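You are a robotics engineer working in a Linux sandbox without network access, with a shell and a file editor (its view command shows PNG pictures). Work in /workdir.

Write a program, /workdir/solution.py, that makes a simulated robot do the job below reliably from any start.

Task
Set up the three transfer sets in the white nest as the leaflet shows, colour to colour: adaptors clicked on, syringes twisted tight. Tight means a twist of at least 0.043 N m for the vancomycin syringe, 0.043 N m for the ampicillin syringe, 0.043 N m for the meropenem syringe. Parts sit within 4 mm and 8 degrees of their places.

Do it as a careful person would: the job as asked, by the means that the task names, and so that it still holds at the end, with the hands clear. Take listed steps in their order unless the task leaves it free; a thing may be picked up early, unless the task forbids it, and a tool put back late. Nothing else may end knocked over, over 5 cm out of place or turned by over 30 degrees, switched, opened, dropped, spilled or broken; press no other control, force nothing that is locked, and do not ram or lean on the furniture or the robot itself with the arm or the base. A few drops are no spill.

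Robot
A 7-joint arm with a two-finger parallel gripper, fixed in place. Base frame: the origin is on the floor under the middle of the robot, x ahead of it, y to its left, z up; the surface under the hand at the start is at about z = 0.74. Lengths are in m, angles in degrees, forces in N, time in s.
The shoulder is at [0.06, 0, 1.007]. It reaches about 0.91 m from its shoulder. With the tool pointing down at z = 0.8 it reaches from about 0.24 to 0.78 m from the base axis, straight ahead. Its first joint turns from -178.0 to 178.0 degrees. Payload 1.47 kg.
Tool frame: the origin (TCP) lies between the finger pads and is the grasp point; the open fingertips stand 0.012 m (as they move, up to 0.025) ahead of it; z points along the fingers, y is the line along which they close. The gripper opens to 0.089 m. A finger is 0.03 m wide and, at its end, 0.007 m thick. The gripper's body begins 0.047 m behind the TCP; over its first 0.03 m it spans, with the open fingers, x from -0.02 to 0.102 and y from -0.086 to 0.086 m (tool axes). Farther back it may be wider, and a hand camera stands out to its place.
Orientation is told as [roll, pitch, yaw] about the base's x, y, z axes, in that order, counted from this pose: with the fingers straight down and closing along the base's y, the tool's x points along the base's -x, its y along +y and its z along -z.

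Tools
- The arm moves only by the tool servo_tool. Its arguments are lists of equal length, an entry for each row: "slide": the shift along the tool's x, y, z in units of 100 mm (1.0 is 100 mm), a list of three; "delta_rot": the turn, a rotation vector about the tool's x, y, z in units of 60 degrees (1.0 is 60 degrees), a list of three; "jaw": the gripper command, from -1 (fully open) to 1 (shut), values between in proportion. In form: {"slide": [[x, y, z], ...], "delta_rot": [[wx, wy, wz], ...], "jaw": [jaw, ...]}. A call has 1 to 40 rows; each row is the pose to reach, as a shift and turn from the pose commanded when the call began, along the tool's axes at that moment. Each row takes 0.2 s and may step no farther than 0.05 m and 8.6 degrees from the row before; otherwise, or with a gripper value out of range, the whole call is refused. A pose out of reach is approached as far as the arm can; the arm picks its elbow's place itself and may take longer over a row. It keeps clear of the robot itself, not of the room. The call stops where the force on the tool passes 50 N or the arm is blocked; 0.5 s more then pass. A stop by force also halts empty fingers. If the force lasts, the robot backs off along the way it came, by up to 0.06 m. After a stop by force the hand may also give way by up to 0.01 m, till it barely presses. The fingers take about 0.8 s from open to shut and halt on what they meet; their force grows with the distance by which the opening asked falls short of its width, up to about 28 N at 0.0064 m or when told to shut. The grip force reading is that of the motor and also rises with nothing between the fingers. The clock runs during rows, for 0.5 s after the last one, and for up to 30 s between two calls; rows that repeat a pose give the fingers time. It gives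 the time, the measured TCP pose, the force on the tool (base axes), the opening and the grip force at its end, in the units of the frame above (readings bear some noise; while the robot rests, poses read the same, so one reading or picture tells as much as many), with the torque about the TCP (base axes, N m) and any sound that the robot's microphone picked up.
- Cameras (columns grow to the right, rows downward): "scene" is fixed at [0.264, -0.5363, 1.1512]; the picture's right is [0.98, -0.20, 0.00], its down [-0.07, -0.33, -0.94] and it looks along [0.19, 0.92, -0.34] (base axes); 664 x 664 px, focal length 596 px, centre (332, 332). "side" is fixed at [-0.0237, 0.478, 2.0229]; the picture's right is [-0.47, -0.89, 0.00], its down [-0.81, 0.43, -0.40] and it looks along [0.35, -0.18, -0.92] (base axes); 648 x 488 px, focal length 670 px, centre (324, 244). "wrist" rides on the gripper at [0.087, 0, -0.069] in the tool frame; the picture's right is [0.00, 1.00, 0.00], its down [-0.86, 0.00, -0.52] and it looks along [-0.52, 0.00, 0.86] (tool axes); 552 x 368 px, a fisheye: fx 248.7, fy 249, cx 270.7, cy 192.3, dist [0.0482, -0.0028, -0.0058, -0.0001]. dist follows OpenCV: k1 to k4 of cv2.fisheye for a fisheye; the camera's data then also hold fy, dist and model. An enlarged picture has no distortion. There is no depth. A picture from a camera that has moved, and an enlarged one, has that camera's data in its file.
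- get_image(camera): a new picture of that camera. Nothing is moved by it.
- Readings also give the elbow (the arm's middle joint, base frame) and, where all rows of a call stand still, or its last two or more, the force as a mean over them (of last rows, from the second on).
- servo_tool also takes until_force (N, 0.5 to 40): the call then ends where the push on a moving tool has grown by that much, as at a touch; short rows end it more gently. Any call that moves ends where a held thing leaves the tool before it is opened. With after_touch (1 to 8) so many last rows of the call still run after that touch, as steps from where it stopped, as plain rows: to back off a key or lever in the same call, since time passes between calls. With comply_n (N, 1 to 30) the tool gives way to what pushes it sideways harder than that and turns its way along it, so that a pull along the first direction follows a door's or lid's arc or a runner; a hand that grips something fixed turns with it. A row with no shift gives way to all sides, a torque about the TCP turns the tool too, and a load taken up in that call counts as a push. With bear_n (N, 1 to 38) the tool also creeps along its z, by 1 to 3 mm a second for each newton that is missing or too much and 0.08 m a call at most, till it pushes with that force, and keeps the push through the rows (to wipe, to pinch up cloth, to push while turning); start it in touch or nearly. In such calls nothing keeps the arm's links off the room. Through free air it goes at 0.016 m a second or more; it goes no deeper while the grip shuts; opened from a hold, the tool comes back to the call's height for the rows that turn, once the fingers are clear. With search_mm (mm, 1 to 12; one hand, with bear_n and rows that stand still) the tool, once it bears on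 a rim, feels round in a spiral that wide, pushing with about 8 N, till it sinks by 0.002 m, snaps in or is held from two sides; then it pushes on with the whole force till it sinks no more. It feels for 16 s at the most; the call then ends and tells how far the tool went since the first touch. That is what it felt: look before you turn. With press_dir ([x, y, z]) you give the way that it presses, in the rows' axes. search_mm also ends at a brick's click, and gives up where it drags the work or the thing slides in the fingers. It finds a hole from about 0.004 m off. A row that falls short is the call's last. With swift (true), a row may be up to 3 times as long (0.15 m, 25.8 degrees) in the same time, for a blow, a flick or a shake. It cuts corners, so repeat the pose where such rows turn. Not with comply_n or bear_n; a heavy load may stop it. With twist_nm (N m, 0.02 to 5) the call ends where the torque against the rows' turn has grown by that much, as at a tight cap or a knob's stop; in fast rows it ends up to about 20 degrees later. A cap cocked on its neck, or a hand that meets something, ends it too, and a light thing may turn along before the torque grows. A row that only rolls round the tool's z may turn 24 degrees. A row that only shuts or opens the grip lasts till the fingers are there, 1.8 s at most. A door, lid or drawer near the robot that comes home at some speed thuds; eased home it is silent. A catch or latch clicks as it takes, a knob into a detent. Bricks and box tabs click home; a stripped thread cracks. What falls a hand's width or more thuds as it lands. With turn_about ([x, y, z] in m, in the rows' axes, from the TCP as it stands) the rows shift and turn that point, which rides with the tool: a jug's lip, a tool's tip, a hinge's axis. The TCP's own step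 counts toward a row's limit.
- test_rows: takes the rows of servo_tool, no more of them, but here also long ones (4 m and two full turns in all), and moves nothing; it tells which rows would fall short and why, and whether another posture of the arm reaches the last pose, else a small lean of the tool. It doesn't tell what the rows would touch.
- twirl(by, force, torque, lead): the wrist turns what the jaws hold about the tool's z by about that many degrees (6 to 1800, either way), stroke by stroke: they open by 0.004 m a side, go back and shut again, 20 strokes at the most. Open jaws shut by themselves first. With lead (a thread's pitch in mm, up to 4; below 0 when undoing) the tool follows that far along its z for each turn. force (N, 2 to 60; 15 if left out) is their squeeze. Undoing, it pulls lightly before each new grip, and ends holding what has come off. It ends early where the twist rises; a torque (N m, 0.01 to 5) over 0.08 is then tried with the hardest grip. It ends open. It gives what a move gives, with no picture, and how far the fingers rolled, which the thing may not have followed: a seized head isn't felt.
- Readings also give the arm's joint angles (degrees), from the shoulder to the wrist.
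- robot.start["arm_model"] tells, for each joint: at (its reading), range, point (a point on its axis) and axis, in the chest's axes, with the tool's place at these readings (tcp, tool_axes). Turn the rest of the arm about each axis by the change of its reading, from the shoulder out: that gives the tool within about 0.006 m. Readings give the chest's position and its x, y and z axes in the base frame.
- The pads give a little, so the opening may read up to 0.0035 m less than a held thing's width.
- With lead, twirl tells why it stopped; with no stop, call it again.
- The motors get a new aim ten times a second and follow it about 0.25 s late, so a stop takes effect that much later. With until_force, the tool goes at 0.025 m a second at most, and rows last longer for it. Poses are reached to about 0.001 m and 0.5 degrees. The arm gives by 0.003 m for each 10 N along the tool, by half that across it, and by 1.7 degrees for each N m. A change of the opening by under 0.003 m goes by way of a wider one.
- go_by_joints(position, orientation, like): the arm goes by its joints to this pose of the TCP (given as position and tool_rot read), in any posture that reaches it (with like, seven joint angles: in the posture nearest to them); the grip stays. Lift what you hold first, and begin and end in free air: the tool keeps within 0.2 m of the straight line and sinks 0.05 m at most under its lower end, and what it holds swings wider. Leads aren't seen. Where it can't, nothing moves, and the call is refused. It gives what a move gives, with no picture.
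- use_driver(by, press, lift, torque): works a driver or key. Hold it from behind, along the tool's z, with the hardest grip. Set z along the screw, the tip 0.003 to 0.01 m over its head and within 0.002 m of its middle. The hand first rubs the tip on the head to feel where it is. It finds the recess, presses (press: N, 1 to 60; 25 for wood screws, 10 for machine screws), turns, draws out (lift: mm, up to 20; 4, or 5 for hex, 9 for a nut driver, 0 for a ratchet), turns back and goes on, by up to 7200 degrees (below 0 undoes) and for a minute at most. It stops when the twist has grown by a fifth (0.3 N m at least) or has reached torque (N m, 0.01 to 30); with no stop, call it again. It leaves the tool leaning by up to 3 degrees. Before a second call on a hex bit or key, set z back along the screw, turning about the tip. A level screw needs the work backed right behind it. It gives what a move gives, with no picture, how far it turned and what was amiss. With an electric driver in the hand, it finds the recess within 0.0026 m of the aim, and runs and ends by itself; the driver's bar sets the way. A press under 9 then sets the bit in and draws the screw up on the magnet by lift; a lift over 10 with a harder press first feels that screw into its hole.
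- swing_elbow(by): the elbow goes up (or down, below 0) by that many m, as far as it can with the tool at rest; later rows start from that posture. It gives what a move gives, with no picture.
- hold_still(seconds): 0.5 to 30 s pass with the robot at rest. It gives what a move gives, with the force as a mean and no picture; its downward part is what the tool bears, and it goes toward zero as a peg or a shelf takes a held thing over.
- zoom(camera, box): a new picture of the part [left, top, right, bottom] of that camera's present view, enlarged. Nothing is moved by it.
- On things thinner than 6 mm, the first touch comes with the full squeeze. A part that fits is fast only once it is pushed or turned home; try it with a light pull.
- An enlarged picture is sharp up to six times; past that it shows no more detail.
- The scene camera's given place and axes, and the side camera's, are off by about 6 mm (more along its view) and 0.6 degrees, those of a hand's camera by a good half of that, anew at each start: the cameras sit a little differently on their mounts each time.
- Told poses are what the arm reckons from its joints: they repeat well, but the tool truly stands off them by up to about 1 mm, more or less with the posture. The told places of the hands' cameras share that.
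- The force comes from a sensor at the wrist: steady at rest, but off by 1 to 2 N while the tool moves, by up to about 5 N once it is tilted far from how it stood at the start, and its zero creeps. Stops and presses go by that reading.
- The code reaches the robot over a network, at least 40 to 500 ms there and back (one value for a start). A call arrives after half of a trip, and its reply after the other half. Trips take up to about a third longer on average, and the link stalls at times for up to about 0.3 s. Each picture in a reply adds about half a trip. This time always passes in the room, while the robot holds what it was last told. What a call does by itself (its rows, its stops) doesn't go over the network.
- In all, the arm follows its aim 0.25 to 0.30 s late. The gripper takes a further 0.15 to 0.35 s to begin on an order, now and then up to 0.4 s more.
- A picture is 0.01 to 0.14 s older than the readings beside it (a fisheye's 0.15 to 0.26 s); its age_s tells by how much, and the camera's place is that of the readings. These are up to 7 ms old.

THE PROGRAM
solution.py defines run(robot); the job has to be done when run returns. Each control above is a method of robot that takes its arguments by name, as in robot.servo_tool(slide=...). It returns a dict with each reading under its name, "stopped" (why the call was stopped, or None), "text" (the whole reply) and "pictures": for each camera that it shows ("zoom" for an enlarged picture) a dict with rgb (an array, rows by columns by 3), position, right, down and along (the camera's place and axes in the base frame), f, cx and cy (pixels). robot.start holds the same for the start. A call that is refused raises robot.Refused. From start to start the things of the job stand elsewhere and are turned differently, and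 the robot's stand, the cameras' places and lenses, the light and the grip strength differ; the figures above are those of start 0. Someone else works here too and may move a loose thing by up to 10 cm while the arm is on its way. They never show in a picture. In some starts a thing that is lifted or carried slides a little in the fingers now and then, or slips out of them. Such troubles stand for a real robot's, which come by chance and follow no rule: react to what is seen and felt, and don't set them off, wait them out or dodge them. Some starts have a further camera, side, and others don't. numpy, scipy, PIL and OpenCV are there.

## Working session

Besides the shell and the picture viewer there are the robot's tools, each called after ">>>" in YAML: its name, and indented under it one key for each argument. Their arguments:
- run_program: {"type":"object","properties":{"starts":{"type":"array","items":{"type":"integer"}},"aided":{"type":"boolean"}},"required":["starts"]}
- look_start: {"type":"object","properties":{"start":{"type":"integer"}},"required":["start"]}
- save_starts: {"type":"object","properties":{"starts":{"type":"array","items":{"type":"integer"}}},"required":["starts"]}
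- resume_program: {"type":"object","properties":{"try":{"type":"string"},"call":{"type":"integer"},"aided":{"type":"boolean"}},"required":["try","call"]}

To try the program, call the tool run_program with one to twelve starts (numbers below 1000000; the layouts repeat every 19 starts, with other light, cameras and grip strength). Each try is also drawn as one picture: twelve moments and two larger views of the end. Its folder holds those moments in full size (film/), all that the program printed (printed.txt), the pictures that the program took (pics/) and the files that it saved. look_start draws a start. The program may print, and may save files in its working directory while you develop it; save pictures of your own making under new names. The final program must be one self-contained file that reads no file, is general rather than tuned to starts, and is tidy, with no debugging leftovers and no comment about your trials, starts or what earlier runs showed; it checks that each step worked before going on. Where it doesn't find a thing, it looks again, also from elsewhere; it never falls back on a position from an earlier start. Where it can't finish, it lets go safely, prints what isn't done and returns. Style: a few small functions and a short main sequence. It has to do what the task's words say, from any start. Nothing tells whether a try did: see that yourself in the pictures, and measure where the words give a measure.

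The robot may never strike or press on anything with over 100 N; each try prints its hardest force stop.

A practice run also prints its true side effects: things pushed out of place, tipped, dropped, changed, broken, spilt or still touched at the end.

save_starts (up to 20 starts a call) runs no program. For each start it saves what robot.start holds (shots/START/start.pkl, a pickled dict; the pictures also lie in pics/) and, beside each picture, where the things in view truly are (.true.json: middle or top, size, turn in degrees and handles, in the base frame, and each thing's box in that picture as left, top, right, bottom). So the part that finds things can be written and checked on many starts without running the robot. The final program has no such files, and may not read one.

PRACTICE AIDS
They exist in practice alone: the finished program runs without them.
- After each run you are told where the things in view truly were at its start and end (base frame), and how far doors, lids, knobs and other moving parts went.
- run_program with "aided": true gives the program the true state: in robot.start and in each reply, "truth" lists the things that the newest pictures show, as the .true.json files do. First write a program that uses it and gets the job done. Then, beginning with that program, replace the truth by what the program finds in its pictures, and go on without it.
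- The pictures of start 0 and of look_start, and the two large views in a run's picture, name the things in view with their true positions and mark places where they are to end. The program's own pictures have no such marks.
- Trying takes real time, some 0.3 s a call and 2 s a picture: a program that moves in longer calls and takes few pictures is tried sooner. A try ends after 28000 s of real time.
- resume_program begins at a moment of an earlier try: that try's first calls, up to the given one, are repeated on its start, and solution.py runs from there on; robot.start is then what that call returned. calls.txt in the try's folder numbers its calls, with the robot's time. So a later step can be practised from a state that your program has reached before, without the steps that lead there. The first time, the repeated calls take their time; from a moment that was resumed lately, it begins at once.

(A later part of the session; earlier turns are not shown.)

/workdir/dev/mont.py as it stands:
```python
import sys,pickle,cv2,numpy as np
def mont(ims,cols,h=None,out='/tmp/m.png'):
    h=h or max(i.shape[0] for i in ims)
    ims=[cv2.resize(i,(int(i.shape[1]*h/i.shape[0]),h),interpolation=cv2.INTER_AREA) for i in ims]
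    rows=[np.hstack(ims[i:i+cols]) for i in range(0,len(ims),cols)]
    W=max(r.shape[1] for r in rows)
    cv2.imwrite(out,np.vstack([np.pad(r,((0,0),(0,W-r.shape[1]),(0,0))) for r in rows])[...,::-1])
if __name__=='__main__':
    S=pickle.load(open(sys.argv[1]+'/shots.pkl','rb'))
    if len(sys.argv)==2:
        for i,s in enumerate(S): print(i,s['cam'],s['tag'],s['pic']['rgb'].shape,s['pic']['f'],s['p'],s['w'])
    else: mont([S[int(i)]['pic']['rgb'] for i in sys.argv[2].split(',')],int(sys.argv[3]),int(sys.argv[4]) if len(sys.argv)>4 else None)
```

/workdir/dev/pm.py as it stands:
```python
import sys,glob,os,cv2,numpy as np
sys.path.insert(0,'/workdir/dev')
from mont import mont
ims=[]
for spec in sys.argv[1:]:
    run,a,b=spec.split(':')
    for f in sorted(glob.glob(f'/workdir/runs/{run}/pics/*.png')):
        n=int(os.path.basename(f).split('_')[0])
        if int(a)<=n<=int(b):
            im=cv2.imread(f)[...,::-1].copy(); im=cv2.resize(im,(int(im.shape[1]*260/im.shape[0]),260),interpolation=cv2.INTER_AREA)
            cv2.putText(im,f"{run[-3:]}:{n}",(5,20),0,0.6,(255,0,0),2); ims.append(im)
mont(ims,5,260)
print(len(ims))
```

View /workdir/runs/045_start171/film.png

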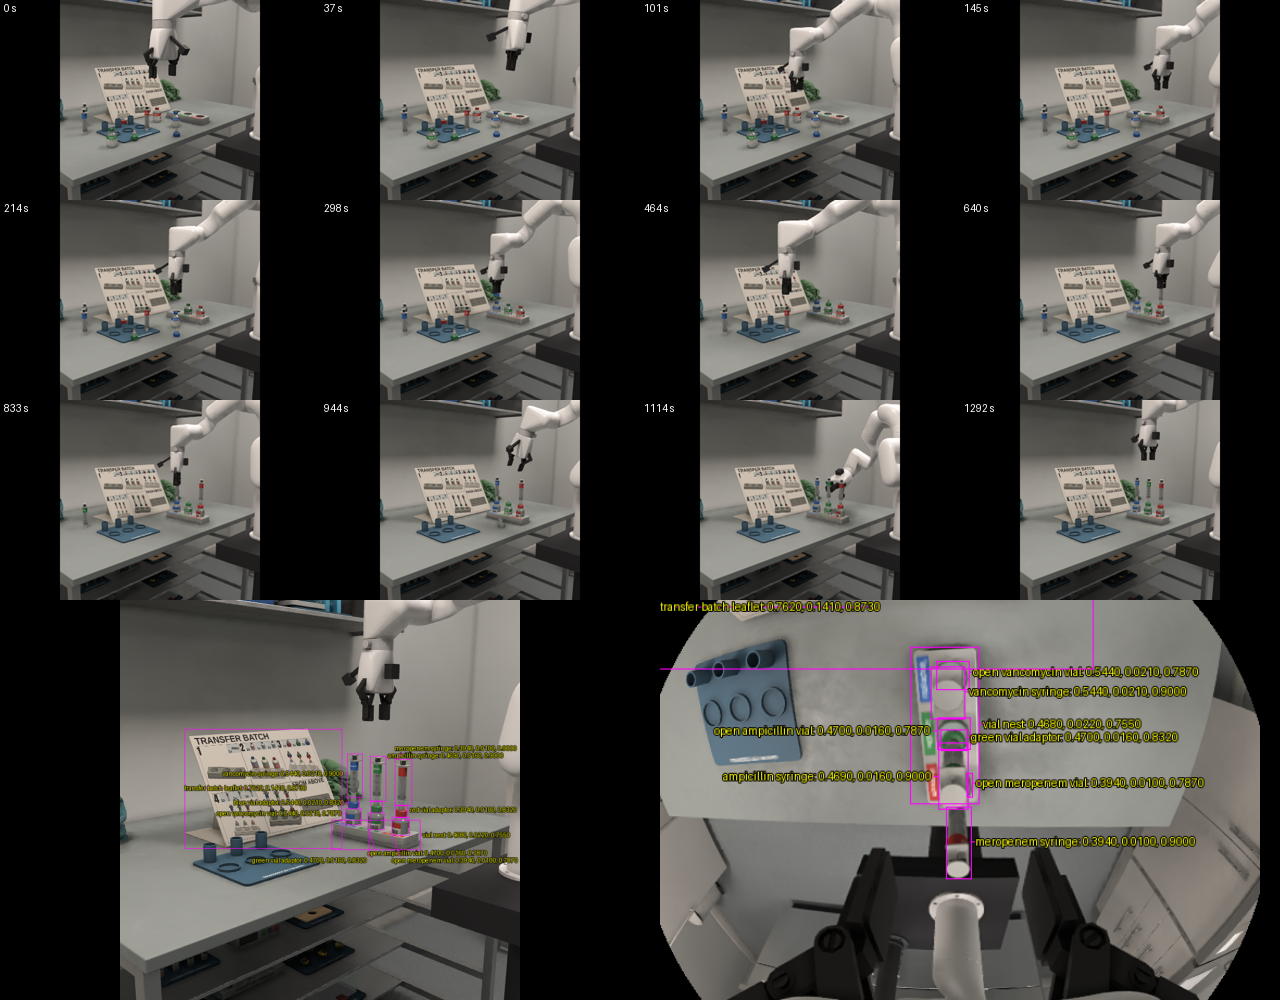

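```bash
cd /workdir && ls runs/045_start171/film; ls runs/045_start171/pics | grep png | tr '\n' ' '; echo; wc -l runs/045_start171/calls.txt; tail -150 runs/045_start171/calls.txt | cut -c1-110
```

```text
00_0s.png
01_37s.png
02_101s.png
03_145s.png
04_214s.png
05_298s.png
06_464s.png
07_640s.png
08_833s.png
09_944s.png
10_1114s.png
11_1292s.png
000_scene.png 000_side.png 000_wrist.png 004_scene.png 009_wrist.png 012_wrist.png 016_wrist.png 019_wrist.png 023_wrist.png 026_wrist.png 030_wrist.png 033_wrist.png 037_wrist.png 040_wrist.png 044_wrist.png 048_wrist.png 054_zoom.png 058_zoom.png 061_zoom.png 065_zoom.png 069_zoom.png 074_zoom.png 085_zoom.png 086_zoom.png 099_zoom.png 100_zoom.png 103_zoom.png 104_zoom.png 108_zoom.png 111_zoom.png 116_zoom.png 128_zoom.png 129_zoom.png 138_zoom.png 139_zoom.png 142_zoom.png 143_zoom.png 147_zoom.png 150_zoom.png 155_zoom.png 165_zoom.png 166_zoom.png 175_zoom.png 176_zoom.png 179_zoom.png 180_zoom.png 184_zoom.png 187_zoom.png 192_zoom.png 202_zoom.png 203_zoom.png 215_zoom.png 216_zoom.png 219_zoom.png 220_zoom.png 225_zoom.png 228_zoom.png 232_zoom.png 243_zoom.png 244_zoom.png 257_zoom.png 258_zoom.png 262_zoom.png 263_zoom.png 266_zoom.png 269_zoom.png 273_zoom.png 284_zoom.png 285_zoom.png 296_zoom.png 297_zoom.png 300_zoom.png 301_zoom.png 305_zoom.png 308_zoom.png 312_zoom.png 322_zoom.png 323_zoom.png 333_zoom.png 334_zoom.png 338_zoom.png 339_zoom.png 403_zoom.png 404_zoom.png 407_zoom.png 408_zoom.png 411_zoom.png 414_zoom.png 419_zoom.png 428_zoom.png 429_zoom.png 433_zoom.png 442_zoom.png 443_zoom.png 446_zoom.png 447_zoom.png 509_zoom.png 510_zoom.png 513_zoom.png 514_zoom.png 517_zoom.png 520_zoom.png 524_zoom.png 535_zoom.png 536_zoom.png 546_zoom.png 547_zoom.png 550_zoom.png 551_zoom.png 555_zoom.png 556_zoom.png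 559_zoom.png 560_zoom.png 561_scene.png 565_wrist.png 568_wrist.png 571_wrist.png 574_wrist.png 577_wrist.png 580_wrist.png 583_wrist.png 586_wrist.png 589_wrist.png 592_wrist.png 595_wrist.png 598_wrist.png 604_zoom.png 608_zoom.png 612_zoom.png 616_zoom.png 619_zoom.png 623_zoom.png 626_zoom.png 630_zoom.png 633_zoom.png 637_zoom.png 648_zoom.png 649_zoom.png 663_zoom.png 664_zoom.png 667_zoom.png 668_zoom.png 729_zoom.png 730_zoom.png 733_zoom.png 734_zoom.png 737_zoom.png 738_zoom.png 741_zoom.png 742_zoom.png 745_zoom.png 746_zoom.png 749_zoom.png 750_zoom.png 
696 runs/045_start171/calls.txt
547 987.9 s hold_still
548 988.1 s get_image
549 993.7 s servo_tool
550 997.6 s go_by_joints
551 998.9 s go_by_joints
552 1000.2 s hold_still
553 1000.5 s zoom
554 1002.5 s go_by_joints
555 1006.0 s go_by_joints
556 1007.3 s hold_still
557 1007.5 s zoom
558 1011.4 s go_by_joints
559 1012.7 s go_by_joints
560 1014.0 s hold_still
561 1014.2 s zoom
562 1017.8 s go_by_joints
563 1021.1 s go_by_joints
564 1022.3 s hold_still
565 1022.6 s zoom
566 1025.5 s go_by_joints
567 1026.8 s hold_still
568 1027.1 s zoom
569 1033.9 s go_by_joints
570 1035.3 s go_by_joints
571 1036.6 s hold_still
572 1036.9 s zoom
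573 1041.0 s go_by_joints
574 1042.3 s hold_still
575 1042.5 s zoom
576 1055.9 s go_by_joints
577 1057.1 s hold_still
578 1057.4 s zoom
579 1061.6 s go_by_joints
580 1062.8 s hold_still
581 1063.1 s zoom
582 1073.4 s servo_tool
583 1079.3 s go_by_joints
584 1080.6 s hold_still
585 1080.8 s zoom
586 1082.6 s servo_tool
587 1085.2 s servo_tool
588 1086.8 s servo_tool
589 1088.0 s hold_still
590 1089.7 s servo_tool
591 1090.9 s hold_still
592 1094.4 s go_by_joints
593 1096.8 s go_by_joints
594 1098.2 s go_by_joints
595 1099.5 s hold_still
596 1099.8 s zoom
597 1102.8 s zoom
598 1104.4 s servo_tool
599 1105.5 s servo_tool
600 1106.8 s servo_tool
601 1108.8 s servo_tool
602 1111.0 s servo_tool
603 1113.5 s servo_tool
604 1114.9 s servo_tool
605 1116.7 s servo_tool
606 1118.4 s servo_tool
607 1120.8 s go_by_joints
608 1122.7 s go_by_joints
609 1123.9 s hold_still
610 1124.2 s zoom
611 1124.6 s zoom
612 1127.5 s go_by_joints
613 1128.8 s hold_still
614 1129.0 s zoom
615 1129.5 s zoom
616 1133.0 s servo_tool
617 1135.8 s go_by_joints
618 1137.3 s servo_tool
619 1140.0 s servo_tool
620 1141.6 s servo_tool
621 1142.8 s hold_still
622 1148.8 s servo_tool
623 1151.3 s servo_tool
624 1152.7 s servo_tool
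625 1154.5 s servo_tool
626 1159.3 s go_by_joints
627 1160.7 s servo_tool
628 1163.3 s servo_tool
629 1164.7 s servo_tool
630 1166.0 s hold_still
631 1168.9 s servo_tool
632 1171.3 s servo_tool
633 1172.9 s servo_tool
634 1174.7 s servo_tool
635 1176.0 s go_by_joints
636 1177.4 s servo_tool
637 1179.8 s servo_tool
638 1181.3 s servo_tool
639 1182.6 s hold_still
640 1188.5 s servo_tool
641 1190.9 s servo_tool
642 1192.3 s servo_tool
643 1194.2 s servo_tool
644 1199.0 s go_by_joints
645 1200.4 s servo_tool
646 1203.0 s servo_tool
647 1204.6 s servo_tool
648 1205.9 s hold_still
649 1208.7 s servo_tool
650 1211.1 s servo_tool
651 1212.5 s servo_tool
652 1214.2 s servo_tool
653 1215.5 s go_by_joints
654 1216.9 s servo_tool
655 1219.6 s servo_tool
656 1221.2 s servo_tool
657 1222.4 s hold_still
658 1228.5 s servo_tool
659 1230.9 s servo_tool
660 1232.7 s servo_tool
661 1234.5 s servo_tool
662 1239.3 s go_by_joints
663 1240.7 s servo_tool
664 1243.3 s servo_tool
665 1244.9 s servo_tool
666 1246.2 s hold_still
667 1249.1 s servo_tool
668 1251.5 s servo_tool
669 1252.9 s servo_tool
670 1254.6 s servo_tool
671 1256.1 s servo_tool
672 1257.5 s go_by_joints
673 1258.7 s hold_still
674 1259.0 s zoom
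675 1259.4 s zoom
676 1262.4 s go_by_joints
677 1263.6 s hold_still
678 1263.9 s zoom
679 1264.3 s zoom
680 1269.0 s go_by_joints
681 1270.2 s hold_still
682 1270.5 s zoom
683 1270.8 s zoom
684 1273.9 s go_by_joints
685 1275.1 s hold_still
686 1275.4 s zoom
687 1275.8 s zoom
688 1280.5 s go_by_joints
689 1281.8 s hold_still
690 1282.0 s zoom
691 1282.4 s zoom
692 1285.4 s go_by_joints
693 1286.7 s hold_still
694 1286.9 s zoom
695 1287.3 s zoom
696 1291.9 s go_by_joints
```

```bash
cd /workdir && python3 dev/pm.py 045_start171:517:561 && sed -n 470,549p runs/045_start171/calls.txt | tr '\n' ';' | cut -c1-2500
```

```text
14
470 866.0 s go_by_joints;471 867.3 s hold_still;472 867.5 s zoom;473 870.1 s servo_tool;474 872.3 s go_by_joints;475 873.6 s hold_still;476 873.9 s zoom;477 875.6 s servo_tool;478 878.0 s servo_tool;479 879.6 s servo_tool;480 880.8 s hold_still;481 882.4 s servo_tool;482 883.7 s hold_still;483 886.5 s go_by_joints;484 888.6 s go_by_joints;485 889.9 s hold_still;486 890.1 s zoom;487 892.4 s zoom;488 894.0 s servo_tool;489 896.3 s servo_tool;490 899.3 s servo_tool;491 901.7 s servo_tool;492 903.1 s servo_tool;493 904.9 s servo_tool;494 906.9 s servo_tool;495 908.9 s go_by_joints;496 910.2 s hold_still;497 910.4 s zoom;498 910.9 s zoom;499 913.8 s go_by_joints;500 915.1 s hold_still;501 915.3 s zoom;502 915.8 s zoom;503 928.4 s go_by_joints;504 929.6 s hold_still;505 929.8 s zoom;506 930.2 s zoom;507 933.2 s go_by_joints;508 934.4 s hold_still;509 934.7 s zoom;510 935.0 s zoom;511 944.2 s get_image;512 947.2 s go_by_joints;513 949.0 s servo_tool;514 950.2 s hold_still;515 950.4 s get_image;516 952.3 s go_by_joints;517 953.5 s hold_still;518 953.7 s get_image;519 955.5 s go_by_joints;520 956.7 s hold_still;521 957.0 s get_image;522 958.8 s go_by_joints;523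 960.1 s hold_still;524 960.3 s get_image;525 962.3 s go_by_joints;526 963.6 s hold_still;527 963.8 s get_image;528 966.2 s go_by_joints;529 967.5 s hold_still;530 967.8 s get_image;531 969.5 s go_by_joints;532 970.7 s hold_still;533 970.9 s get_image;534 972.6 s go_by_joints;535 973.8 s hold_still;536 974.1 s get_image;537 976.5 s go_by_joints;538 977.8 s hold_still;539 978.1 s get_image;540 980.0 s go_by_joints;541 981.3 s hold_still;542 981.6 s get_image;543 983.3 s go_by_joints;544 984.5 s hold_still;545 984.8 s get_image;546 986.6 s go_by_joints;547 987.9 s hold_still;548 988.1 s get_image;549 993.7 s servo_tool;
```

View /tmp/m.png

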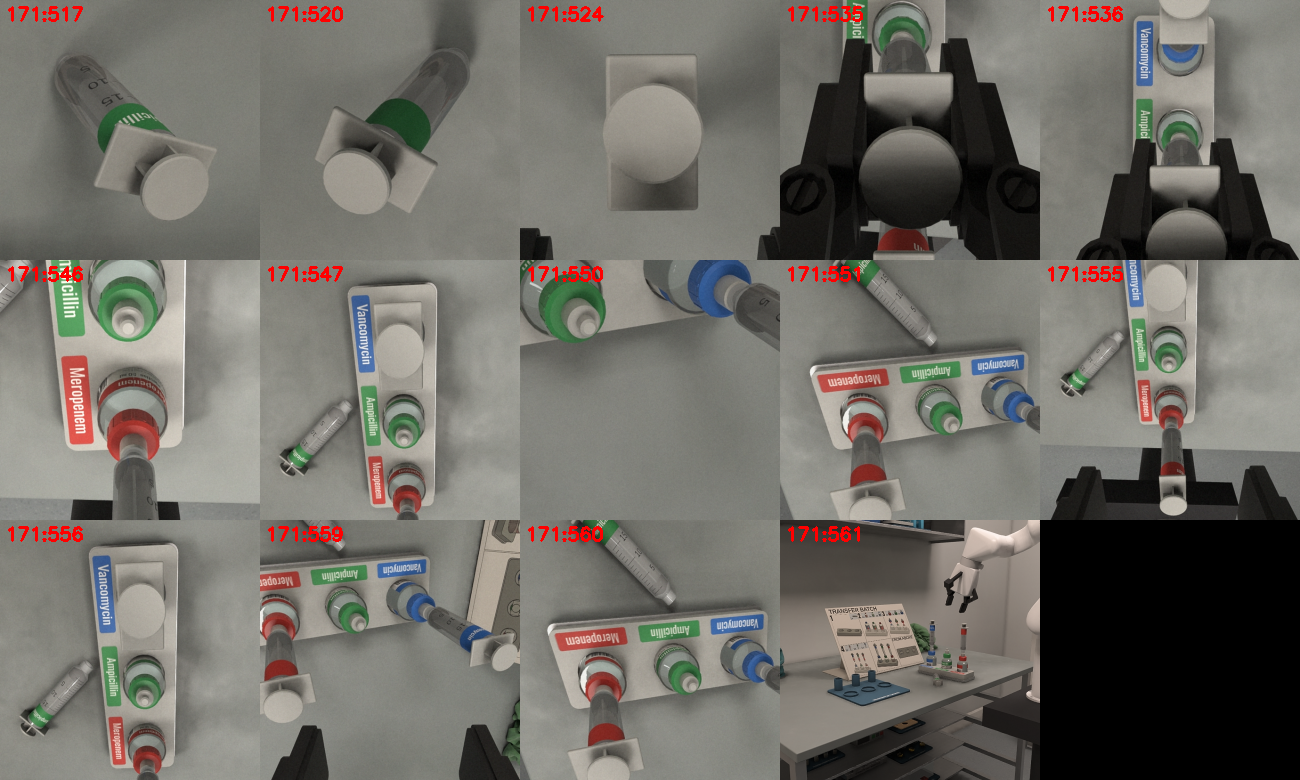

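View /workdir/runs/045_start171/film/09_944s.png

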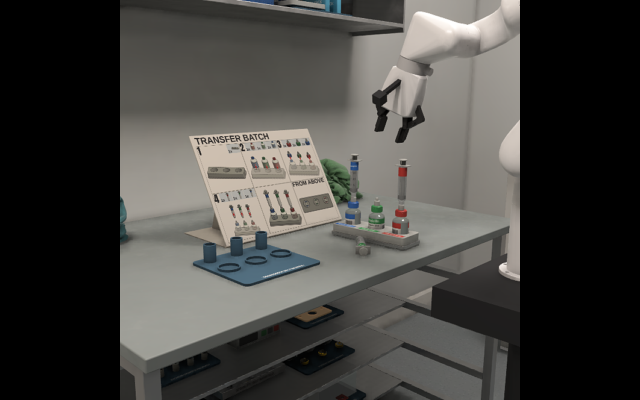

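```bash
cd /workdir && wc -l src/* && cat src/g_job*
```

```text
  141 src/a_head.py
  288 src/b_find.py
  258 src/c_fit.py
  127 src/d_arm.py
  290 src/e_plan.py
  164 src/f_look.py
  349 src/g_job.py
   60 src/z_debug.py
 1677 total


# ---------------------------------------------------------------- the job

THREAD = 450  # how far a syringe turns from the start of its thread until it is home
TIGHT = 0.08  # N m, well over the twist that is asked for
HIGH = 1.07  # a height of the hand that is clear of the work
ATTEMPTS = 12
SETBACKS = (Trouble, ValueError, LookupError, cv2.error)  # a fit without data raises one of the last three


class Job(Eyes):
    """Taking and fitting."""

    def __init__(self, robot):
        super().__init__(robot)
        self.key = self.held = self.width = self.origin = self.current = None
        self.done, self.moved_aside, self.steps = set(), set(), 0
        self.turned, self.fastened = collections.Counter(), collections.Counter()

    def in_hand(self):
        return self.arm.tool @ self.held

    def holding(self):
        self.arm.rest()
        if self.arm.opening < 0.003:
            self.key = None
        return self.key is not None

    def hover(self, tool, width):
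        """Bring the open fingers to just short of a grasp."""
        self.arm.grip(width + SPARE)
        self.travel(tool @ HOVER)

    def take(self, key, grasp, views):
        """Take a part and lift it, after a last look from just above; tells whether it was still there."""
        arm, where = self.arm, self.parts[key]
        self.hover(grasp.tool, grasp.width)
        last = self.view_of(key, where)
        now = refit(key, [where], views + [last], (2, 2, 2, 4, 4, 4 * (key[0] == "syringe")))[0]
        print("   hover", round(support(key, now, [last]), 2))  # DEBUG
        if support(key, now, [last]) < SURE:
            self.inspect(key)
            now = where
            if apart(key[0], self.parts[key], where) > 0.0025:
                return False
            self.hover(grasp.tool, grasp.width)
        self.parts[key] = self.origin = now
        self.close_on(key, now @ np.linalg.inv(where) @ grasp.tool, grasp.width)
        arm.move(shifted(arm.tool, 0.05 * UP))
        if not self.holding():
            raise Trouble(f"the {name(key)} slipped out")
        return True

    def close_on(self, key, tool, width):
        """Feel the way in to a grasp and shut the fingers; a grasp that is blocked won't be chosen again."""
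        arm = self.arm
        arm.move(tool @ pose(-0.035 * UP))
        arm.move(tool, 0.005, until_force=5)
        if np.linalg.norm(arm.tool[:3, 3] - tool[:3, 3]) < 0.003:
            arm.free_force = arm.force
            arm.grip(0)
            if abs(arm.opening - width) < 0.004:
                self.key, self.width, self.held = key, width, centred(np.linalg.inv(arm.tool) @ self.parts.pop(key))
                return
            arm.grip(width + SPARE)
        else:
            arm.missed.append(tool)
        print("   no hold", (arm.tool - tool)[:3, 3] / MM, arm.opening)  # DEBUG
        arm.move(arm.tool @ HOVER)
        raise Trouble(f"the fingers did not get hold of the {name(key)}")

    def let_go(self):
        """Open the fingers and draw the hand back along them."""
        arm = self.arm
        self.parts[self.key], self.key = self.in_hand(), None
        arm.grip(self.width + SPARE)
        clear = arm.tool @ HOVER
        arm.move(clear)
        if np.linalg.norm((arm.tool - clear)[:3, 3]) > 0.02:
            raise Trouble("the hand could not draw back")

    def check_hold(self):
        """See that the part is still in the fingers and how it sits there; tells whether it has swung."""
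        arm, key, before = self.arm, self.key, self.held
        if not self.holding():
            raise Trouble(f"the {name(key)} slipped out")
        self.held = measure_held(key, arm.tool, before, [self.view_of(key, self.in_hand(), 24)])
        return before[:3, 2] @ self.held[:3, 2] < np.cos(np.radians(4))

    def carry(self, plan, height):
        """Bring the held part to this height over the pose that `plan` gives, and plan anew if it swings."""
        for _ in range(3):
            where, *more = plan()
            self.travel(shifted(where, height * UP) @ np.linalg.inv(self.held), apply(self.held, part_points(self.key[0])))
            if not self.check_hold():
                break
        return where, *more

    def lower(self, where, free_height):
        """Bring the held part down toward a pose; tells whether it has touched."""
        arm = self.arm
        arm.settle(shifted(where, free_height * UP) @ np.linalg.inv(self.held))
        arm.free_force = arm.force
        return bool(arm.move(shifted(arm.tool, -(free_height + 0.013) * UP), 0.003, until_force=3)["stopped"])

    def above(self, where):
        return (self.in_hand() - where)[2, 3]

    def park(self, avoid=()):
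        """Put the held part down at a free place, or else back where it was; let go only once it is felt to rest."""
        def plan():
            where = self.parking(self.key, self.held, self.width, avoid)
            return [self.origin if where is None else where]

        if not self.lower(*self.carry(plan, 0.06), 0.015):
            self.voids.append(self.in_hand()[:3, 3])
            self.arm.move(shifted(self.arm.tool, 0.06 * UP))
            raise Trouble(f"no table was felt under the {name(self.key)}")
        self.let_go()

    def insert(self):
        """Set the held part loosely into its seat; tells how far the hand can turn from there."""
        arm, key, kind = self.arm, self.key, self.key[0]
        rim, play = (ON_RIM[kind] - LOOSE[kind]) * MM, 0.01 if kind == "vial" else 0.0018

        def plan():
            cost, where, arc = self.placing(key, self.held, self.width)
            if not np.isfinite(cost) or abs(arm.opening - self.width) > 0.003:
                raise Trouble(f"the {name(key)} can't be seated as it is held")
            return where, arc

        for _ in range(2):
            where, arc = self.carry(plan, rim + 0.03)
            views = [self.view_of_nest([apply(self.in_hand(), part_points(kind) * [1.1, 1.1, 1])])]
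            nests = [self.fixtures["nest"], fit("nest", self.fixtures["nest"], views, (1, 1, 0, 0, 0, 0.5))]
            if min((0.35 - edge_votes("nest", nest, views)).sum() for nest in nests) > 20:
                raise Trouble("the nest has moved")
            self.lower(where, rim + 0.008)
            if abs(self.above(where)) > 0.0018 and self.check_hold():
                arm.move(shifted(arm.tool, 0.03 * UP))
                continue
            print("   touch gap", self.above(where))  # DEBUG
            if self.above(where) > play:
                arm.press([arm.tool] * 3, 8, sink=0.05, search_mm=4)
                arm.unload()
                print("   search gap", self.above(where), (self.in_hand() - where)[:2, 3])  # DEBUG
            if -0.004 - play < self.above(where) < play + 0.0007 or kind == "syringe" and self.caught():
                return arc
            arm.move(shifted(arm.tool, 0.03 * UP))
        raise Trouble(f"the {name(key)} did not go into its place")

    def caught(self):
        """Whether the held syringe's thread has caught: a short lift then takes the set along."""
        arm, down = self.arm, self.arm.tool
        points = np.concatenate([apply(self.parts[kind, self.key[1]], np.concatenate(circles(PROFILE[kind]))[:, :3] * MM)
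                                 for kind in KINDS[:2]])
        before = self.close_up(points)
        arm.move(shifted(down, 0.008 * UP), 0.004)
        after = self.close_up(points)
        points = points[before.maps[before.pixels(points) + (SEEN,)] > 0]
        stays, follows = (np.abs(before.rgb[before.pixels(points)] - after.rgb[after.pixels(points + rise)]).mean()
                          for rise in (0, (arm.tool - down)[:3, 3]))
        print("   caught", stays, follows)  # DEBUG
        if follows < 0.8 * stays:
            arm.move(down, 0.002, until_force=3)
        return follows < 0.8 * stays

    def click(self):
        """Press the held adaptor onto its vial and let go. One click proves it fast; so do three silent presses."""
        arm, key = self.arm, self.key
        heard = arm.press([arm.tool] * 12, 22, sink=0.006).get("heard")
        print("   click", heard, self.above(self.home(key)), arm.force - arm.free_force)  # DEBUG
        arm.unload()
        if not heard and self.above(self.home(key)) > LEEWAY["adaptor"] * MM:
            arm.move(shifted(arm.tool, 0.03 * UP))
            raise Trouble(f"the {name(key)} did not click")
        self.fastened[key] += 3 if heard else 1
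        self.let_go()

    def press_again(self, key):
        """Take an adaptor that sits on its vial from above, and press it."""
        grasp = next((grasp for grasp in self.grasps(key) if lean(grasp.held) > 145), None)
        if grasp is None:
            return self.make_room(key, self.hole(key[1]))
        self.hover(grasp.tool, grasp.width)
        self.close_on(key, grasp.tool, grasp.width)
        self.click()

    def flange_turn(self, where):
        """How far a syringe has to turn clockwise for its flange to lie along the nest, as in the leaflet."""
        return (bearing(where[:3, 0]) - bearing(self.fixtures["nest"][:3, 0]) + 4) % 180 - 4

    def stroke(self, arc, force):
        """Set the held syringe straight, turn it clockwise while pressing it down, and let go; tells the last twist."""
        arm, key, start = self.arm, self.key, self.in_hand()
        left = self.flange_turn(start)
        angle = max(min(arc + 4, left + 180 * (left < 4), 166 - arm.joints[6]), 0) * (arc > 0)
        straight = pose(self.hole(key[1]) + (start[2, 3] - TABLE) * UP, z=bearing(start[:3, 0]))
        turning = spun(straight, -np.linspace(0, angle, int(angle / 8) + 2)) @ np.linalg.inv(self.held)
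        arm.press(between(arm.tool, turning[0], 5) + list(turning), force)
        self.turned[key] += (bearing(start[:3, 0]) - bearing(self.in_hand()[:3, 0]) + 90) % 360 - 90
        moment, push, lever = arm.moment, arm.force, (self.in_hand() - arm.tool)[:3, 3]
        info = arm.reply["stopped"], (self.in_hand() - straight)[:3, 3] / MM  # DEBUG
        arm.unload()
        self.let_go()
        twist = (moment - arm.moment - np.cross(lever, push - arm.force))[2]
        print("   stroke", round(angle), force, "twist", round(twist, 3), round(self.turned[key]), push - arm.force, *info)  # DEBUG
        return twist

    def twist_grasp(self, key):
        """The hold on a seated syringe that gives the longest stroke: (tool pose, width, angle)."""
        places = spun(pose(self.home(key)[:3, 3], z=bearing(self.parts[key][:3, 0])), -ROLLS)
        best = -np.inf, None
        for slant in (0, 10, 20, 30):
            tools = places @ hold(87, 10, slant)
            costs = self.cost(tools, 0.05, self.stack(key[1]), [tools @ HOVER])
            for i in range(0, len(ROLLS), 6):
                arc, tool = free_arc(costs, i), self.parts[key] @ pose(z=-ROLLS[i]) @ hold(87, 10, slant)
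                value = min(arc, 90) + arc / 8 - slant - 10 * (i % 12 > 0) if arc > 0 else -np.inf
                best = max(best, (value, (tool, 0.036 if i % 12 else 0.021, arc)), key=lambda pair: pair[0])
        return best[1]

    def tighten(self, key):
        """Twist a seated syringe, stroke by stroke, until it is tight and its flange lies along the nest."""
        felt = 0
        for _ in range(20):
            grasp = self.twist_grasp(key)
            if grasp is None:
                return self.make_room(key, self.hole(key[1]))
            tool, width, arc = grasp
            self.hover(tool, width)
            self.close_on(key, tool, width)
            twist = self.stroke(arc, 16)
            felt += twist * (twist > 0.05 and self.turned[key] > THREAD - 15)
            if felt > TIGHT and self.turned[key] > THREAD + 30 and self.flange_turn(self.parts[key]) < 4:
                self.fastened[key] += 1
                print(f"The {name(key)} is tight: the last twist was {twist:.3f} N m.")
                return
        raise Trouble(f"the {name(key)} does not get tight")

    def make_room(self, key, point):
        """Move the loose part nearest to a point that the hand can't get at; a bare vial may have to leave its hole."""
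        gaps = {other: np.linalg.norm(where[:2, 3] - point[:2]) for other, where in self.parts.items()
                if other != key and (other, key) not in self.moved_aside
                and (not self.is_home(other) or self.stack(other[1]) == [other] and (key[0] == "vial" or self.is_stray(key)))}
        for other in sorted(gaps, key=gaps.get):
            if gaps[other] < 0.2 and self.grasps(other):
                views = self.inspect(other)
                grasp = self.choose_grasp(other, 12)[0]
                if grasp and self.take(other, grasp, views):
                    self.park([point])
                    self.moved_aside.add((other, key))
                return
        raise Trouble(f"the {name(key)} can't be reached")

    def bring(self, key, views):
        """Take a part and seat it, or prepare the way for that."""
        grasp, cost = self.choose_grasp(key, 12)
        print("   grasp", key, round(cost, 2), grasp and (round(180 - lean(grasp.held)), grasp.width))  # DEBUG
        if grasp is None:
            return self.make_room(key, centre(key[0], self.parts[key]))
        due = self.remaining()[0][0] == key[0]
        if due and cost > DETOUR and self.seat_blocked(key):
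            return self.make_room(key, self.hole(key[1]))
        if not self.take(key, grasp, views):
            return
        if not due or cost > DETOUR:
            return self.park()
        arc = self.insert()
        if key[0] == "vial":
            self.let_go()
        elif key[0] == "adaptor":
            self.click()
        else:
            self.stroke(arc, 6)

    def advance(self, key):
        """Look at a part and do the next thing that it needs."""
        views = self.inspect(key)
        if not self.is_home(key):
            self.turned[key] = self.fastened[key] = 0
            self.bring(key, views)
        elif key[0] == "adaptor" and (self.fastened[key] < 3 or self.proud(key) > 0.003):
            self.press_again(key)
        elif key[0] == "syringe" and self.fastened[key] < (3 if self.askew(key) > 0.0027 else 1):
            self.done -= {("syringe", colour) for colour in range(3)}
            self.tighten(key)
        else:
            self.done.add(key)

    def remaining(self):
        """The parts that are still to be done, in the order of the leaflet's steps."""
        self.done = {key for key in self.done if key in self.parts and self.is_home(key)}
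        self.done |= {(BELOW[kind], colour) for kind, colour in self.parts if kind in BELOW and self.is_home((kind, colour))}
        return [key for key in PARTS if key not in self.done]

    def next_part(self):
        """A stray part, else the next of the present step: the one begun, one beside the nest, one for a far hole, the easiest."""
        def rank(key):
            if self.is_home(key):
                return 2 if self.fastened[key] else 0, 0
            far = np.linalg.norm((self.hole(key[1]) - SHOULDER)[:2]) - 0.67
            near = fixture_distance("nest", self.fixtures["nest"], centre(key[0], self.parts[key])[None])[0] < 0.03
            cost = self.choose_grasp(key)[1]
            return 1, min(cost, 5) - 200 * max(far, 0) - 30 * near + 99 * np.isinf(cost)

        left = self.remaining()
        seen = list(filter(self.is_stray, self.parts)) or [key for key in left if key[0] == left[0][0] and key in self.parts]
        if not seen:
            self.current = left[0]
            raise Trouble(f"the {name(left[0])} was not found")
        return self.current if self.current in seen and self.in_nest(self.current) else min(seen, key=rank)

    def work(self):
        while self.unsure:
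            self.inspect(self.unsure.pop())
        while len(self.done) < len(PARTS) and self.steps < 80:
            self.current, self.steps = self.next_part(), self.steps + 1
            self.advance(self.current)

    def withdraw(self):
        """Put down whatever is still held, if need be right below, and take the hand away from the work."""
        arm = self.arm
        with contextlib.suppress(*SETBACKS, self.robot.Refused):
            if self.holding():
                self.park()
        with contextlib.suppress(*SETBACKS, self.robot.Refused):
            if self.holding() and arm.move(shifted(arm.tool, (TABLE - arm.tool[2, 3]) * UP), 0.01, until_force=3)["stopped"]:
                self.let_go()
            self.travel(pose(SHOULDER + 0.42 * heading(arm.joints[0]) + HIGH * UP, z=arm.joints[0], x=180))


def run(robot):
    job = Job(robot)
    job.arm.move(shifted(job.arm.tool, max(HIGH - job.arm.tool[2, 3], 0) * UP))
    for attempt in range(ATTEMPTS):
        try:
            if job.holding():
                job.park()
            job.survey(attempt, job.current)
            job.work()
            break
        except (*SETBACKS, robot.Refused) as trouble:
            traceback.print_exc(file=_log) if not isinstance(trouble, Trouble) else 0  # DEBUG
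            print(f"Looking again: {trouble}.")
    job.withdraw()
    left = [name(key) for key in PARTS if key not in job.done]
    print("Not done: " + ", ".join(left) if left else "All three sets are fitted and tight.")
```

```bash
cd /workdir && cat src/z_debug*; cat dev/build.sh dev/final.sh dev/ed.py; cat runs/043_start152/printed.txt | head -40
```

```text
# ---- development wrapper (not part of the final program)
import builtins, pickle, time, traceback
_log = open('log.txt', 'w', buffering=1)
_state = {'truth': {}, 'n': 0, 'clock': 0, 'job': None, 'pics': 0}
np.set_printoptions(precision=4, suppress=True, linewidth=200)
def print(*a):
    builtins.print(f"[{_state['n']} {_state['clock']}s p{_state['pics']}]", *a, file=_log)
    if str(a[0]).startswith(('All', 'Not', 'real')): builtins.print(_state['n'], *a)
class _Proxy:
    def __init__(s, r): s._r = r; s.start = r.start; s.Refused = r.Refused
    def __getattr__(s, n):
        def call(**k):
            try: rep = getattr(s._r, n)(**k)
            except s.Refused as e:
                print('     REFUSED', n, e, {a: np.round(b, 3) for a, b in k.items() if a in ('position', 'orientation', 'like')}, 'from', _state['job'].arm.joints, _state['job'].arm.tool[:3, 3]); raise
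            if 'out of reach' in rep['text'] or 'search_mm' in k: print('     TEXT', ' | '.join(l for l in rep['text'].split('\n') if not l.startswith(('clock', 'position', 'tool_rot', 'force', 'mom', 'gr', 'elbow', 'chest', 'joints allow')))[:500])
            _state['n'] += 1; _state['clock'] = rep.get('clock', _state['clock'])
            for t in rep.get('truth') or []: _state['truth'][t['name']] = dict(t, n=_state['n'])
            if (rep.get('stopped') and not (k.get('until_force') == 3 and 'as much as' in rep['stopped'])) or rep.get('heard') or 'out of reach' in rep['text']: print('     *', n, str(rep.get('stopped'))[:110], rep.get('heard'), rep.get('force'), 'REACH' * ('out of reach' in rep['text']))
            if n in ('get_image', 'zoom'):
                pic = dict(list(rep['pictures'].values())[0]); pic['rgb'] = cv2.imencode('.png', pic['rgb'])[1]; j = _state['job']
                stack = [f.name for f in traceback.extract_stack()]
                with open('shots.pk', 'ab') as f: pickle.dump(dict(pic=pic, tool=j.arm.tool, w=j.arm.opening, truth=rep.get('truth'), n=_state['n'], stack=stack[-6:-1], white=j.white, mount=j.mount.copy(), parts=dict(j.parts), fixtures=dict(j.fixtures), key=j.key, held=j.held, cur=_state.get('cur')), f)
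                _state['pics'] += 1
            return rep
        return call
def _true(key):
    n = {'vial': 'open %s vial', 'syringe': '%s syringe'}.get(key[0]); n = n % ('vancomycin', 'ampicillin', 'meropenem')[key[1]] if n else COLOURS[key[1]] + ' vial adaptor'
    return _state['truth'].get(n)
def _err(key, W):
    t = _true(key)
    if t is None or W is None: return ''
    d = (W[:3, 3] + W[:3, 2] * PROFILE[key[0]][-1][0] / 2000 - t['centre']) * 1000
    return f"{key[0][0]}{key[1]} err {d.round(1)} lean {lean(W):.1f}/{t['tilt']}" + (f" yaw {(bearing(W[:3, 0]) - t['yaw'] + 90) % 180 - 90:.0f}" if key[0] == 'syringe' else '') + (f" (old {t['n']})" if t['n'] < _state['n'] - 25 else '')
def _nest(s):
    t = _state['truth'].get('vial nest'); w = s.fixtures['nest']
    return '' if t is None else f"nest err {((w[:2, 3] - t['centre'][:2]) * 1000).round(1)} yaw {(bearing(w[:3, 0]) - t['yaw'] + 90) % 180 - 90:.1f} at {np.round(t['centre'][:2], 4)}"
def _wrap(name, after):
    f = getattr(Job, name)
    def g(self, *a, **k):
        if name == 'view_of': _state['cur'] = a
        r = f(self, *a, **k); after(self, *a); return r
    setattr(Job, name, g)
_wrap('view_of', lambda s, *a: None)
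_wrap('survey', lambda s, *a: print('  SURVEY mount', s.mount, 'nest', s.fixtures['nest'][:2, 3], round(bearing(s.fixtures['nest'][:3, 0]), 2), _state['truth'].get('vial nest', {}).get('centre'), _state['truth'].get('vial nest', {}).get('yaw'), '\n   ' + '\n   '.join(_err(k, w) for k, w in s.parts.items())))
_wrap('inspect', lambda s, k: print('  INSPECT', _err(k, s.parts[k])))
_wrap('take', lambda s, k, *a: print('  TAKEN', _err(k, s.arm.tool @ s.held), 'w', s.arm.opening, 'held', s.held[:3, 3], round(lean(s.held), 1)) if s.key else print('  NOT TAKEN', k))
_wrap('park', lambda s, *a: print('  PARKED'))
_wrap('measure_nest', lambda s, *a: print('  NEST', _nest(s)))
_wrap('move_nest', lambda s, *a: print('   moved', _nest(s)))
_wrap('check_hold', lambda s: print('  HOLD', _err(s.key, s.arm.tool @ s.held), 'q', s.arm.joints))
_init = Job.__init__
def _i(self, r): _state['job'] = self; _init(self, r)
Job.__init__ = _i
_run = run
def run(robot):
    t0 = time.time()
    try: _run(_Proxy(robot))
    finally: print(f'real {time.time() - t0:.0f} cpu {time.process_time():.0f}')
cd /workdir; cat src/[a-z]_*.py > solution.py; python3 -c "import solution"
cd /workdir; cat src/[a-y]_*.py | grep -v '# DEBUG' > solution.py; python3 -c "import solution"
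def sub(f,a,b,n=1):
    f='/workdir/src/'+f+'.py'
    s=open(f).read(); assert s.count(a)>=1,(f,a); assert n==0 or s.count(a)==n,(f,a,s.count(a)); open(f,'w').write(s.replace(a,b))
def between(f,a,b,new):
    f='/workdir/src/'+f+'.py'
    s=open(f).read(); i=s.index(a); j=s.index(b,i) if b else len(s); open(f,'w').write(s[:i]+new+s[j:])
The red syringe is tight: the last twist was 0.110 N m.
The blue syringe is tight: the last twist was 0.140 N m.
Looking again: the green syringe did not go into its place.
The green syringe is tight: the last twist was 0.091 N m.
All three sets are fitted and tight.
```

```bash
cd /workdir && cat src/a_head.py src/d_arm.py
```

```text
"""Sets up three transfer sets (vial, adaptor, syringe) in the nest, colour to colour.

Lengths are in metres and angles in degrees, except in the shape tables, which are in millimetres.
A part's pose is a 4 x 4 matrix with its origin at the part's foot and its z along the part's axis.
"""
import collections
import contextlib
import itertools

import cv2
import numpy as np
from scipy.optimize import least_squares
from scipy.spatial.transform import Rotation

MM = 0.001
UP = np.array([0.0, 0.0, 1.0])
TABLE = 0.740
SHOULDER = np.array([0.06, 0.0, 0.0])
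COLOURS = ("blue", "green", "red")
KINDS = ("vial", "adaptor", "syringe")
RANDOM = np.random.default_rng(0)

# Outlines of the round parts as (height, radius), from the foot up.
PROFILE = {
    "vial": [(0, 19), (2, 21), (51, 21), (60, 10), (63.9, 8), (64, 10), (73, 10)],
    "adaptor": [(0, 14.5), (14, 14.5), (17, 12), (17.1, 7.5), (29, 7.5), (29.1, 3.9), (37, 3.9)],
    "syringe": [(0, 6.8), (8, 6.8), (13, 10.5), (100, 10.5), (100.1, 4), (111.9, 4), (112, 10.5), (114, 10.5)],
}

# Cylinders (from, to, radius) that enclose the parts.
CYLINDERS = {"vial": [(0, 57, 21), (0, 73, 11)], "adaptor": [(0, 17, 14.5), (0, 37, 8)],
             "syringe": [(0, 114, 11), (97, 100, 21)]}


class Trouble(Exception):
    """A step did not work out."""


# ---------------------------------------------------------------- geometry

def unit(v):
    return v / (np.linalg.norm(v, axis=-1, keepdims=True) + 1e-12)


def pose(position=(0, 0, 0), **turns):
    """A pose from a position and turns about its own axes, such as pose(p, z=90, y=10)."""
    matrix = np.eye(4)
    matrix[:3, 3] = position
    for axis, angle in turns.items():
        matrix[:3, :3] = matrix[:3, :3] @ Rotation.from_euler(axis, angle, degrees=True).as_matrix()
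    return matrix


def apply(matrix, points):
    return points @ np.swapaxes(matrix[..., :3, :3], -1, -2) + matrix[..., None, :3, 3]


def shifted(matrix, shift):
    return pose(shift) @ matrix


def between(start, end, count):
    """Poses in equal steps from one pose to another, the last of them at the end."""
    turn = Rotation.from_matrix(end[:3, :3] @ start[:3, :3].T)
    poses = [shifted(start, (end - start)[:3, 3] * (i + 1) / count) for i in range(count)]
    for i, matrix in enumerate(poses):
        matrix[:3, :3] = (turn ** ((i + 1) / count)).as_matrix() @ matrix[:3, :3]
    return poses


def heading(angle):
    angle = np.radians(angle)
    return np.stack([np.cos(angle), np.sin(angle), 0 * angle], -1)


def bearing(v):
    return np.degrees(np.arctan2(v[..., 1], v[..., 0]))


def lean(matrix):
    return np.degrees(np.arccos(np.clip(matrix[2, 2], -1, 1)))


def pitch(matrix):
    """How far a pose's z is turned about the y axis."""
    return np.degrees(np.arctan2(matrix[0, 2], matrix[2, 2]))


def grid(*axes):
    return np.stack(np.meshgrid(*axes, indexing="ij"), -1).reshape(-1, len(axes)).astype(float)


def ring(radius, height, angles):
    return radius * heading(np.array(angles, float)) + height * UP


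def ramp(value, low, high):
    return np.clip((value - low) / (high - low), 0, 1)


def length(kind):
    return PROFILE[kind][-1][0] * MM


def centre(kind, where):
    return where[:3, 3] + length(kind) / 2 * where[:3, 2]


def apart(kind, first, second):
    """How far a part's foot or top moves from one pose to another."""
    ends = np.array([0 * UP, length(kind) * UP])
    return np.linalg.norm(apply(first, ends) - apply(second, ends), axis=1).max()


def lowest(kind, foot, axis):
    """The height of a part's lowest point."""
    height, radius = np.array(PROFILE[kind]).T * MM
    rise = axis[..., 2:]
    return foot[..., 2] + (height * rise - radius * np.sqrt(np.abs(1 - rise ** 2))).min(-1)


def hand_boxes(opening):
    """The hand as boxes (low corner, high corner) in the tool frame, in millimetres.

    The room behind the knuckles counts as hand, since they sweep through it on the way in.
    """
    half = opening / MM / 2
    tip = np.interp(half, [10, 21, 33, 44.5], [25, 22.5, 18.5, 12])
    boxes = []
    for x, y0, y1, z0, z1 in [(15, half, half + 7, tip - 15, tip), (15, half, half + 13, tip - 38, tip - 15),
                              (17, half + 4, half + 24, tip - 50, tip - 32), (25, half + 10, half + 42, tip - 80, tip - 50)]:
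        boxes += [((-x, y0, z0), (x, y1, z1)), ((-x, -y1, z0), (x, -y0, z1))]
    return boxes + [((-26, -53, -85), (26, 53, -47)), ((-25, -half - 42, tip - 110), (25, half + 42, tip - 86)),
                    ((-58, -20, -130), (-30, 20, -85)), ((-38, -50, -150), (38, 50, -85)),
                    ((76, -15, -95), (108, 15, -61)), ((35, -6, -125), (80, 6, -90)), ((-50, -50, -300), (50, 50, -150))]


def box_points(low, high, step):
    points = grid(*map(np.linspace, low, high, np.ceil(np.subtract(high, low) / step).astype(int) + 1))
    return points[(np.isclose(points, low) | np.isclose(points, high)).any(1)] * MM


# ---------------------------------------------------------------- the arm

FINGERS_DOWN = np.diag([-1.0, 1.0, -1.0])
POLE = np.array([-0.103, 0.173])

# The part of each joint's range that is planned with; the robot's own pole limits the first.
JOINT_LIMITS = np.array([(-170, 108), (-110, 112), (-1, 1), (30, 172), (-170, 170), (-88, 165), (-158, 158)])
FULL_OPENING = 0.0887


class Arm:
    """The robot's controls, its last readings and a model of its joints."""

    def __init__(self, robot):
        self.robot, self.jaw = robot, -1.0
        self.note(robot.start)
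        model, chest = robot.start["arm_model"], np.array(robot.start["chest position"])
        self.zero, self.points, self.axes = np.array(model["at"]), model["point"] + chest, unit(np.array(model["axis"]))
        self.zero_tool = pose(model["tcp"] + chest)
        self.zero_tool[:3, :3] = np.array(model["tool_axes"]).T
        self.lens = apply(np.linalg.inv(self.tool), np.array([robot.start["pictures"]["wrist"]["position"]]))
        self.missed = []
        self.rest()
        self.free_force = self.force

    def note(self, reply):
        self.reply, self.opening, self.resting = reply, reply["gripper_width"], False
        self.tool = pose(reply["position"])
        self.tool[:3, :3] = Rotation.from_euler("xyz", reply["tool_rot"], degrees=True).as_matrix() @ FINGERS_DOWN
        self.joints, self.force, self.moment = (np.array(reply[key]) for key in ("joint angles", "force", "moment"))
        return reply

    def rest(self):
        """Come to rest, so that a picture and the readings belong together."""
        if not self.resting:
            self.note(self.robot.hold_still(seconds=0.5))
            self.resting = True

    def forward(self, joints):
        """Tool poses, and the points and axes of the joints, for rows of joint angles."""
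        chain, points, axes = np.tile(np.eye(4), (len(joints), 1, 1)), [], []
        for point, axis, angle in zip(self.points, self.axes, np.radians(joints - self.zero).T):
            points.append(chain[:, :3, :3] @ point + chain[:, :3, 3])
            axes.append(chain[:, :3, :3] @ axis)
            chain[:, :3, :3] = chain[:, :3, :3] @ Rotation.from_rotvec(np.outer(angle, axis)).as_matrix()
            chain[:, :3, 3] = points[-1] - chain[:, :3, :3] @ point
        return chain @ self.zero_tool, np.stack(points, 1), np.stack(axes, 1)

    def solve(self, goals):
        """Joint angles with the elbow up for tool poses, and which of the poses are well within reach."""
        joints = np.tile([0.0, 15, 0, 100, 0, 65, 0], (len(goals), 1))
        joints[:, 0] = bearing(goals[:, :3, 3] - 0.2 * goals[:, :3, 2] - SHOULDER)
        joints[:, 6] = (joints[:, 0] - bearing(goals[:, :3, 1]) + 90) % 360 - 180
        used = [0, 1, 3, 4, 5, 6]
        for _ in range(25):
            tools, points, axes = self.forward(joints)
            turn = Rotation.from_matrix(goals[:, :3, :3] @ np.swapaxes(tools[:, :3, :3], 1, 2)).as_rotvec()
            error = np.hstack([goals[:, :3, 3] - tools[:, :3, 3], 0.3 * turn])
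            jacobian = np.concatenate([np.cross(axes, tools[:, None, :3, 3] - points), 0.3 * axes], 2)[:, used]
            step = np.linalg.solve(jacobian @ np.swapaxes(jacobian, 1, 2) + 1e-4 * np.eye(6), jacobian @ error[..., None])[..., 0]
            joints[:, used] += np.degrees(step / np.maximum(1, np.abs(step).max(1, keepdims=True) / 0.4))
        joints[:, 6] = (joints[:, 6] + 180) % 360 - 180
        within = ((joints >= JOINT_LIMITS[:, 0]) & (joints <= JOINT_LIMITS[:, 1])).all(1)
        for missed in self.missed:
            within &= np.abs((goals - missed) * np.outer([1, 1, 0.3, 0], [0.2, 0.2, 0.2, 1])).max((1, 2)) > 0.025
        return joints, within & (np.linalg.norm(error, axis=1) < MM)

    def follow(self, goals, **options):
        """Run through tool poses, one row each."""
        steps = np.linalg.inv(self.tool) @ np.array(goals)
        return self.note(self.robot.servo_tool(
            slide=(steps[:, :3, 3] / 0.1).tolist(), jaw=[self.jaw] * len(steps),
            delta_rot=(Rotation.from_matrix(steps[:, :3, :3]).as_rotvec(degrees=True) / 60).tolist(), **options))

    def move(self, goal, step=0.02, **options):
        """Go straight to a tool pose."""
        angle = np.degrees(Rotation.from_matrix(goal[:3, :3] @ self.tool[:3, :3].T).magnitude())
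        count = int(min(max(np.linalg.norm((goal - self.tool)[:3, 3]) / step, angle / 7), 38)) + 1
        return self.follow(between(self.tool, goal, count) + [goal], **options)

    def settle(self, goal):
        """Go to a tool pose and correct what is left of the way."""
        for _ in range(4):
            self.move(goal)
            if np.linalg.norm(goal[:3, 3] - self.tool[:3, 3]) < 0.6 * MM:
                break

    def swing(self, goal, joints, splits=3):
        """Go by the joints to a tool pose; a way that is refused is taken in halves, and at last in a straight line."""
        angles = Rotation.from_matrix(goal[:3, :3] @ FINGERS_DOWN).as_euler("xyz", degrees=True)
        try:
            self.note(self.robot.go_by_joints(position=goal[:3, 3].tolist(), orientation=angles.tolist(), like=joints.tolist()))
        except self.robot.Refused:
            if splits:
                halfway = (self.joints + joints) / 2
                self.swing(self.forward(halfway[None])[0][0], halfway, splits - 1)
                self.swing(goal, joints, splits - 1)
            else:
                self.move(goal)
        if np.linalg.norm(goal[:3, 3] - self.tool[:3, 3]) > 0.01:
            self.missed += [goal] * (not self.reply["stopped"])
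            raise Trouble(f"the arm did not arrive ({self.reply['stopped'] or 'out of reach'})")

    def grip(self, opening):
        jaw = float(np.clip(1 - 2 * opening / FULL_OPENING, -1, 1))
        if jaw != self.jaw:
            self.jaw = jaw
            self.follow([self.tool])
            if abs(self.opening - opening) > 0.002:
                self.rest()

    def press(self, goals, force, sink=0.001, **options):
        """Run through tool poses while pressing down on a thing that may sink by about so much.

        The loaded arm gives upward and outward, so the press is aimed a little inward.
        """
        reach = (self.tool[:3, 3] - SHOULDER) * [1, 1, 0]
        give = (0.2 * unit(reach) + (1.5 * np.linalg.norm(reach) - 0.15) * UP) * MM
        way = -unit(force * give + sink * UP)
        return self.follow(goals, bear_n=float(np.clip(force - self.free_force @ way, 1, 30)),
                           press_dir=(self.tool[:3, :3].T @ way).tolist(), **options)

    def unload(self):
        """Give way until the hand barely presses."""
        if (self.force - self.free_force)[2] > 3:
            self.press([self.tool] * 8, 1, 0)
```

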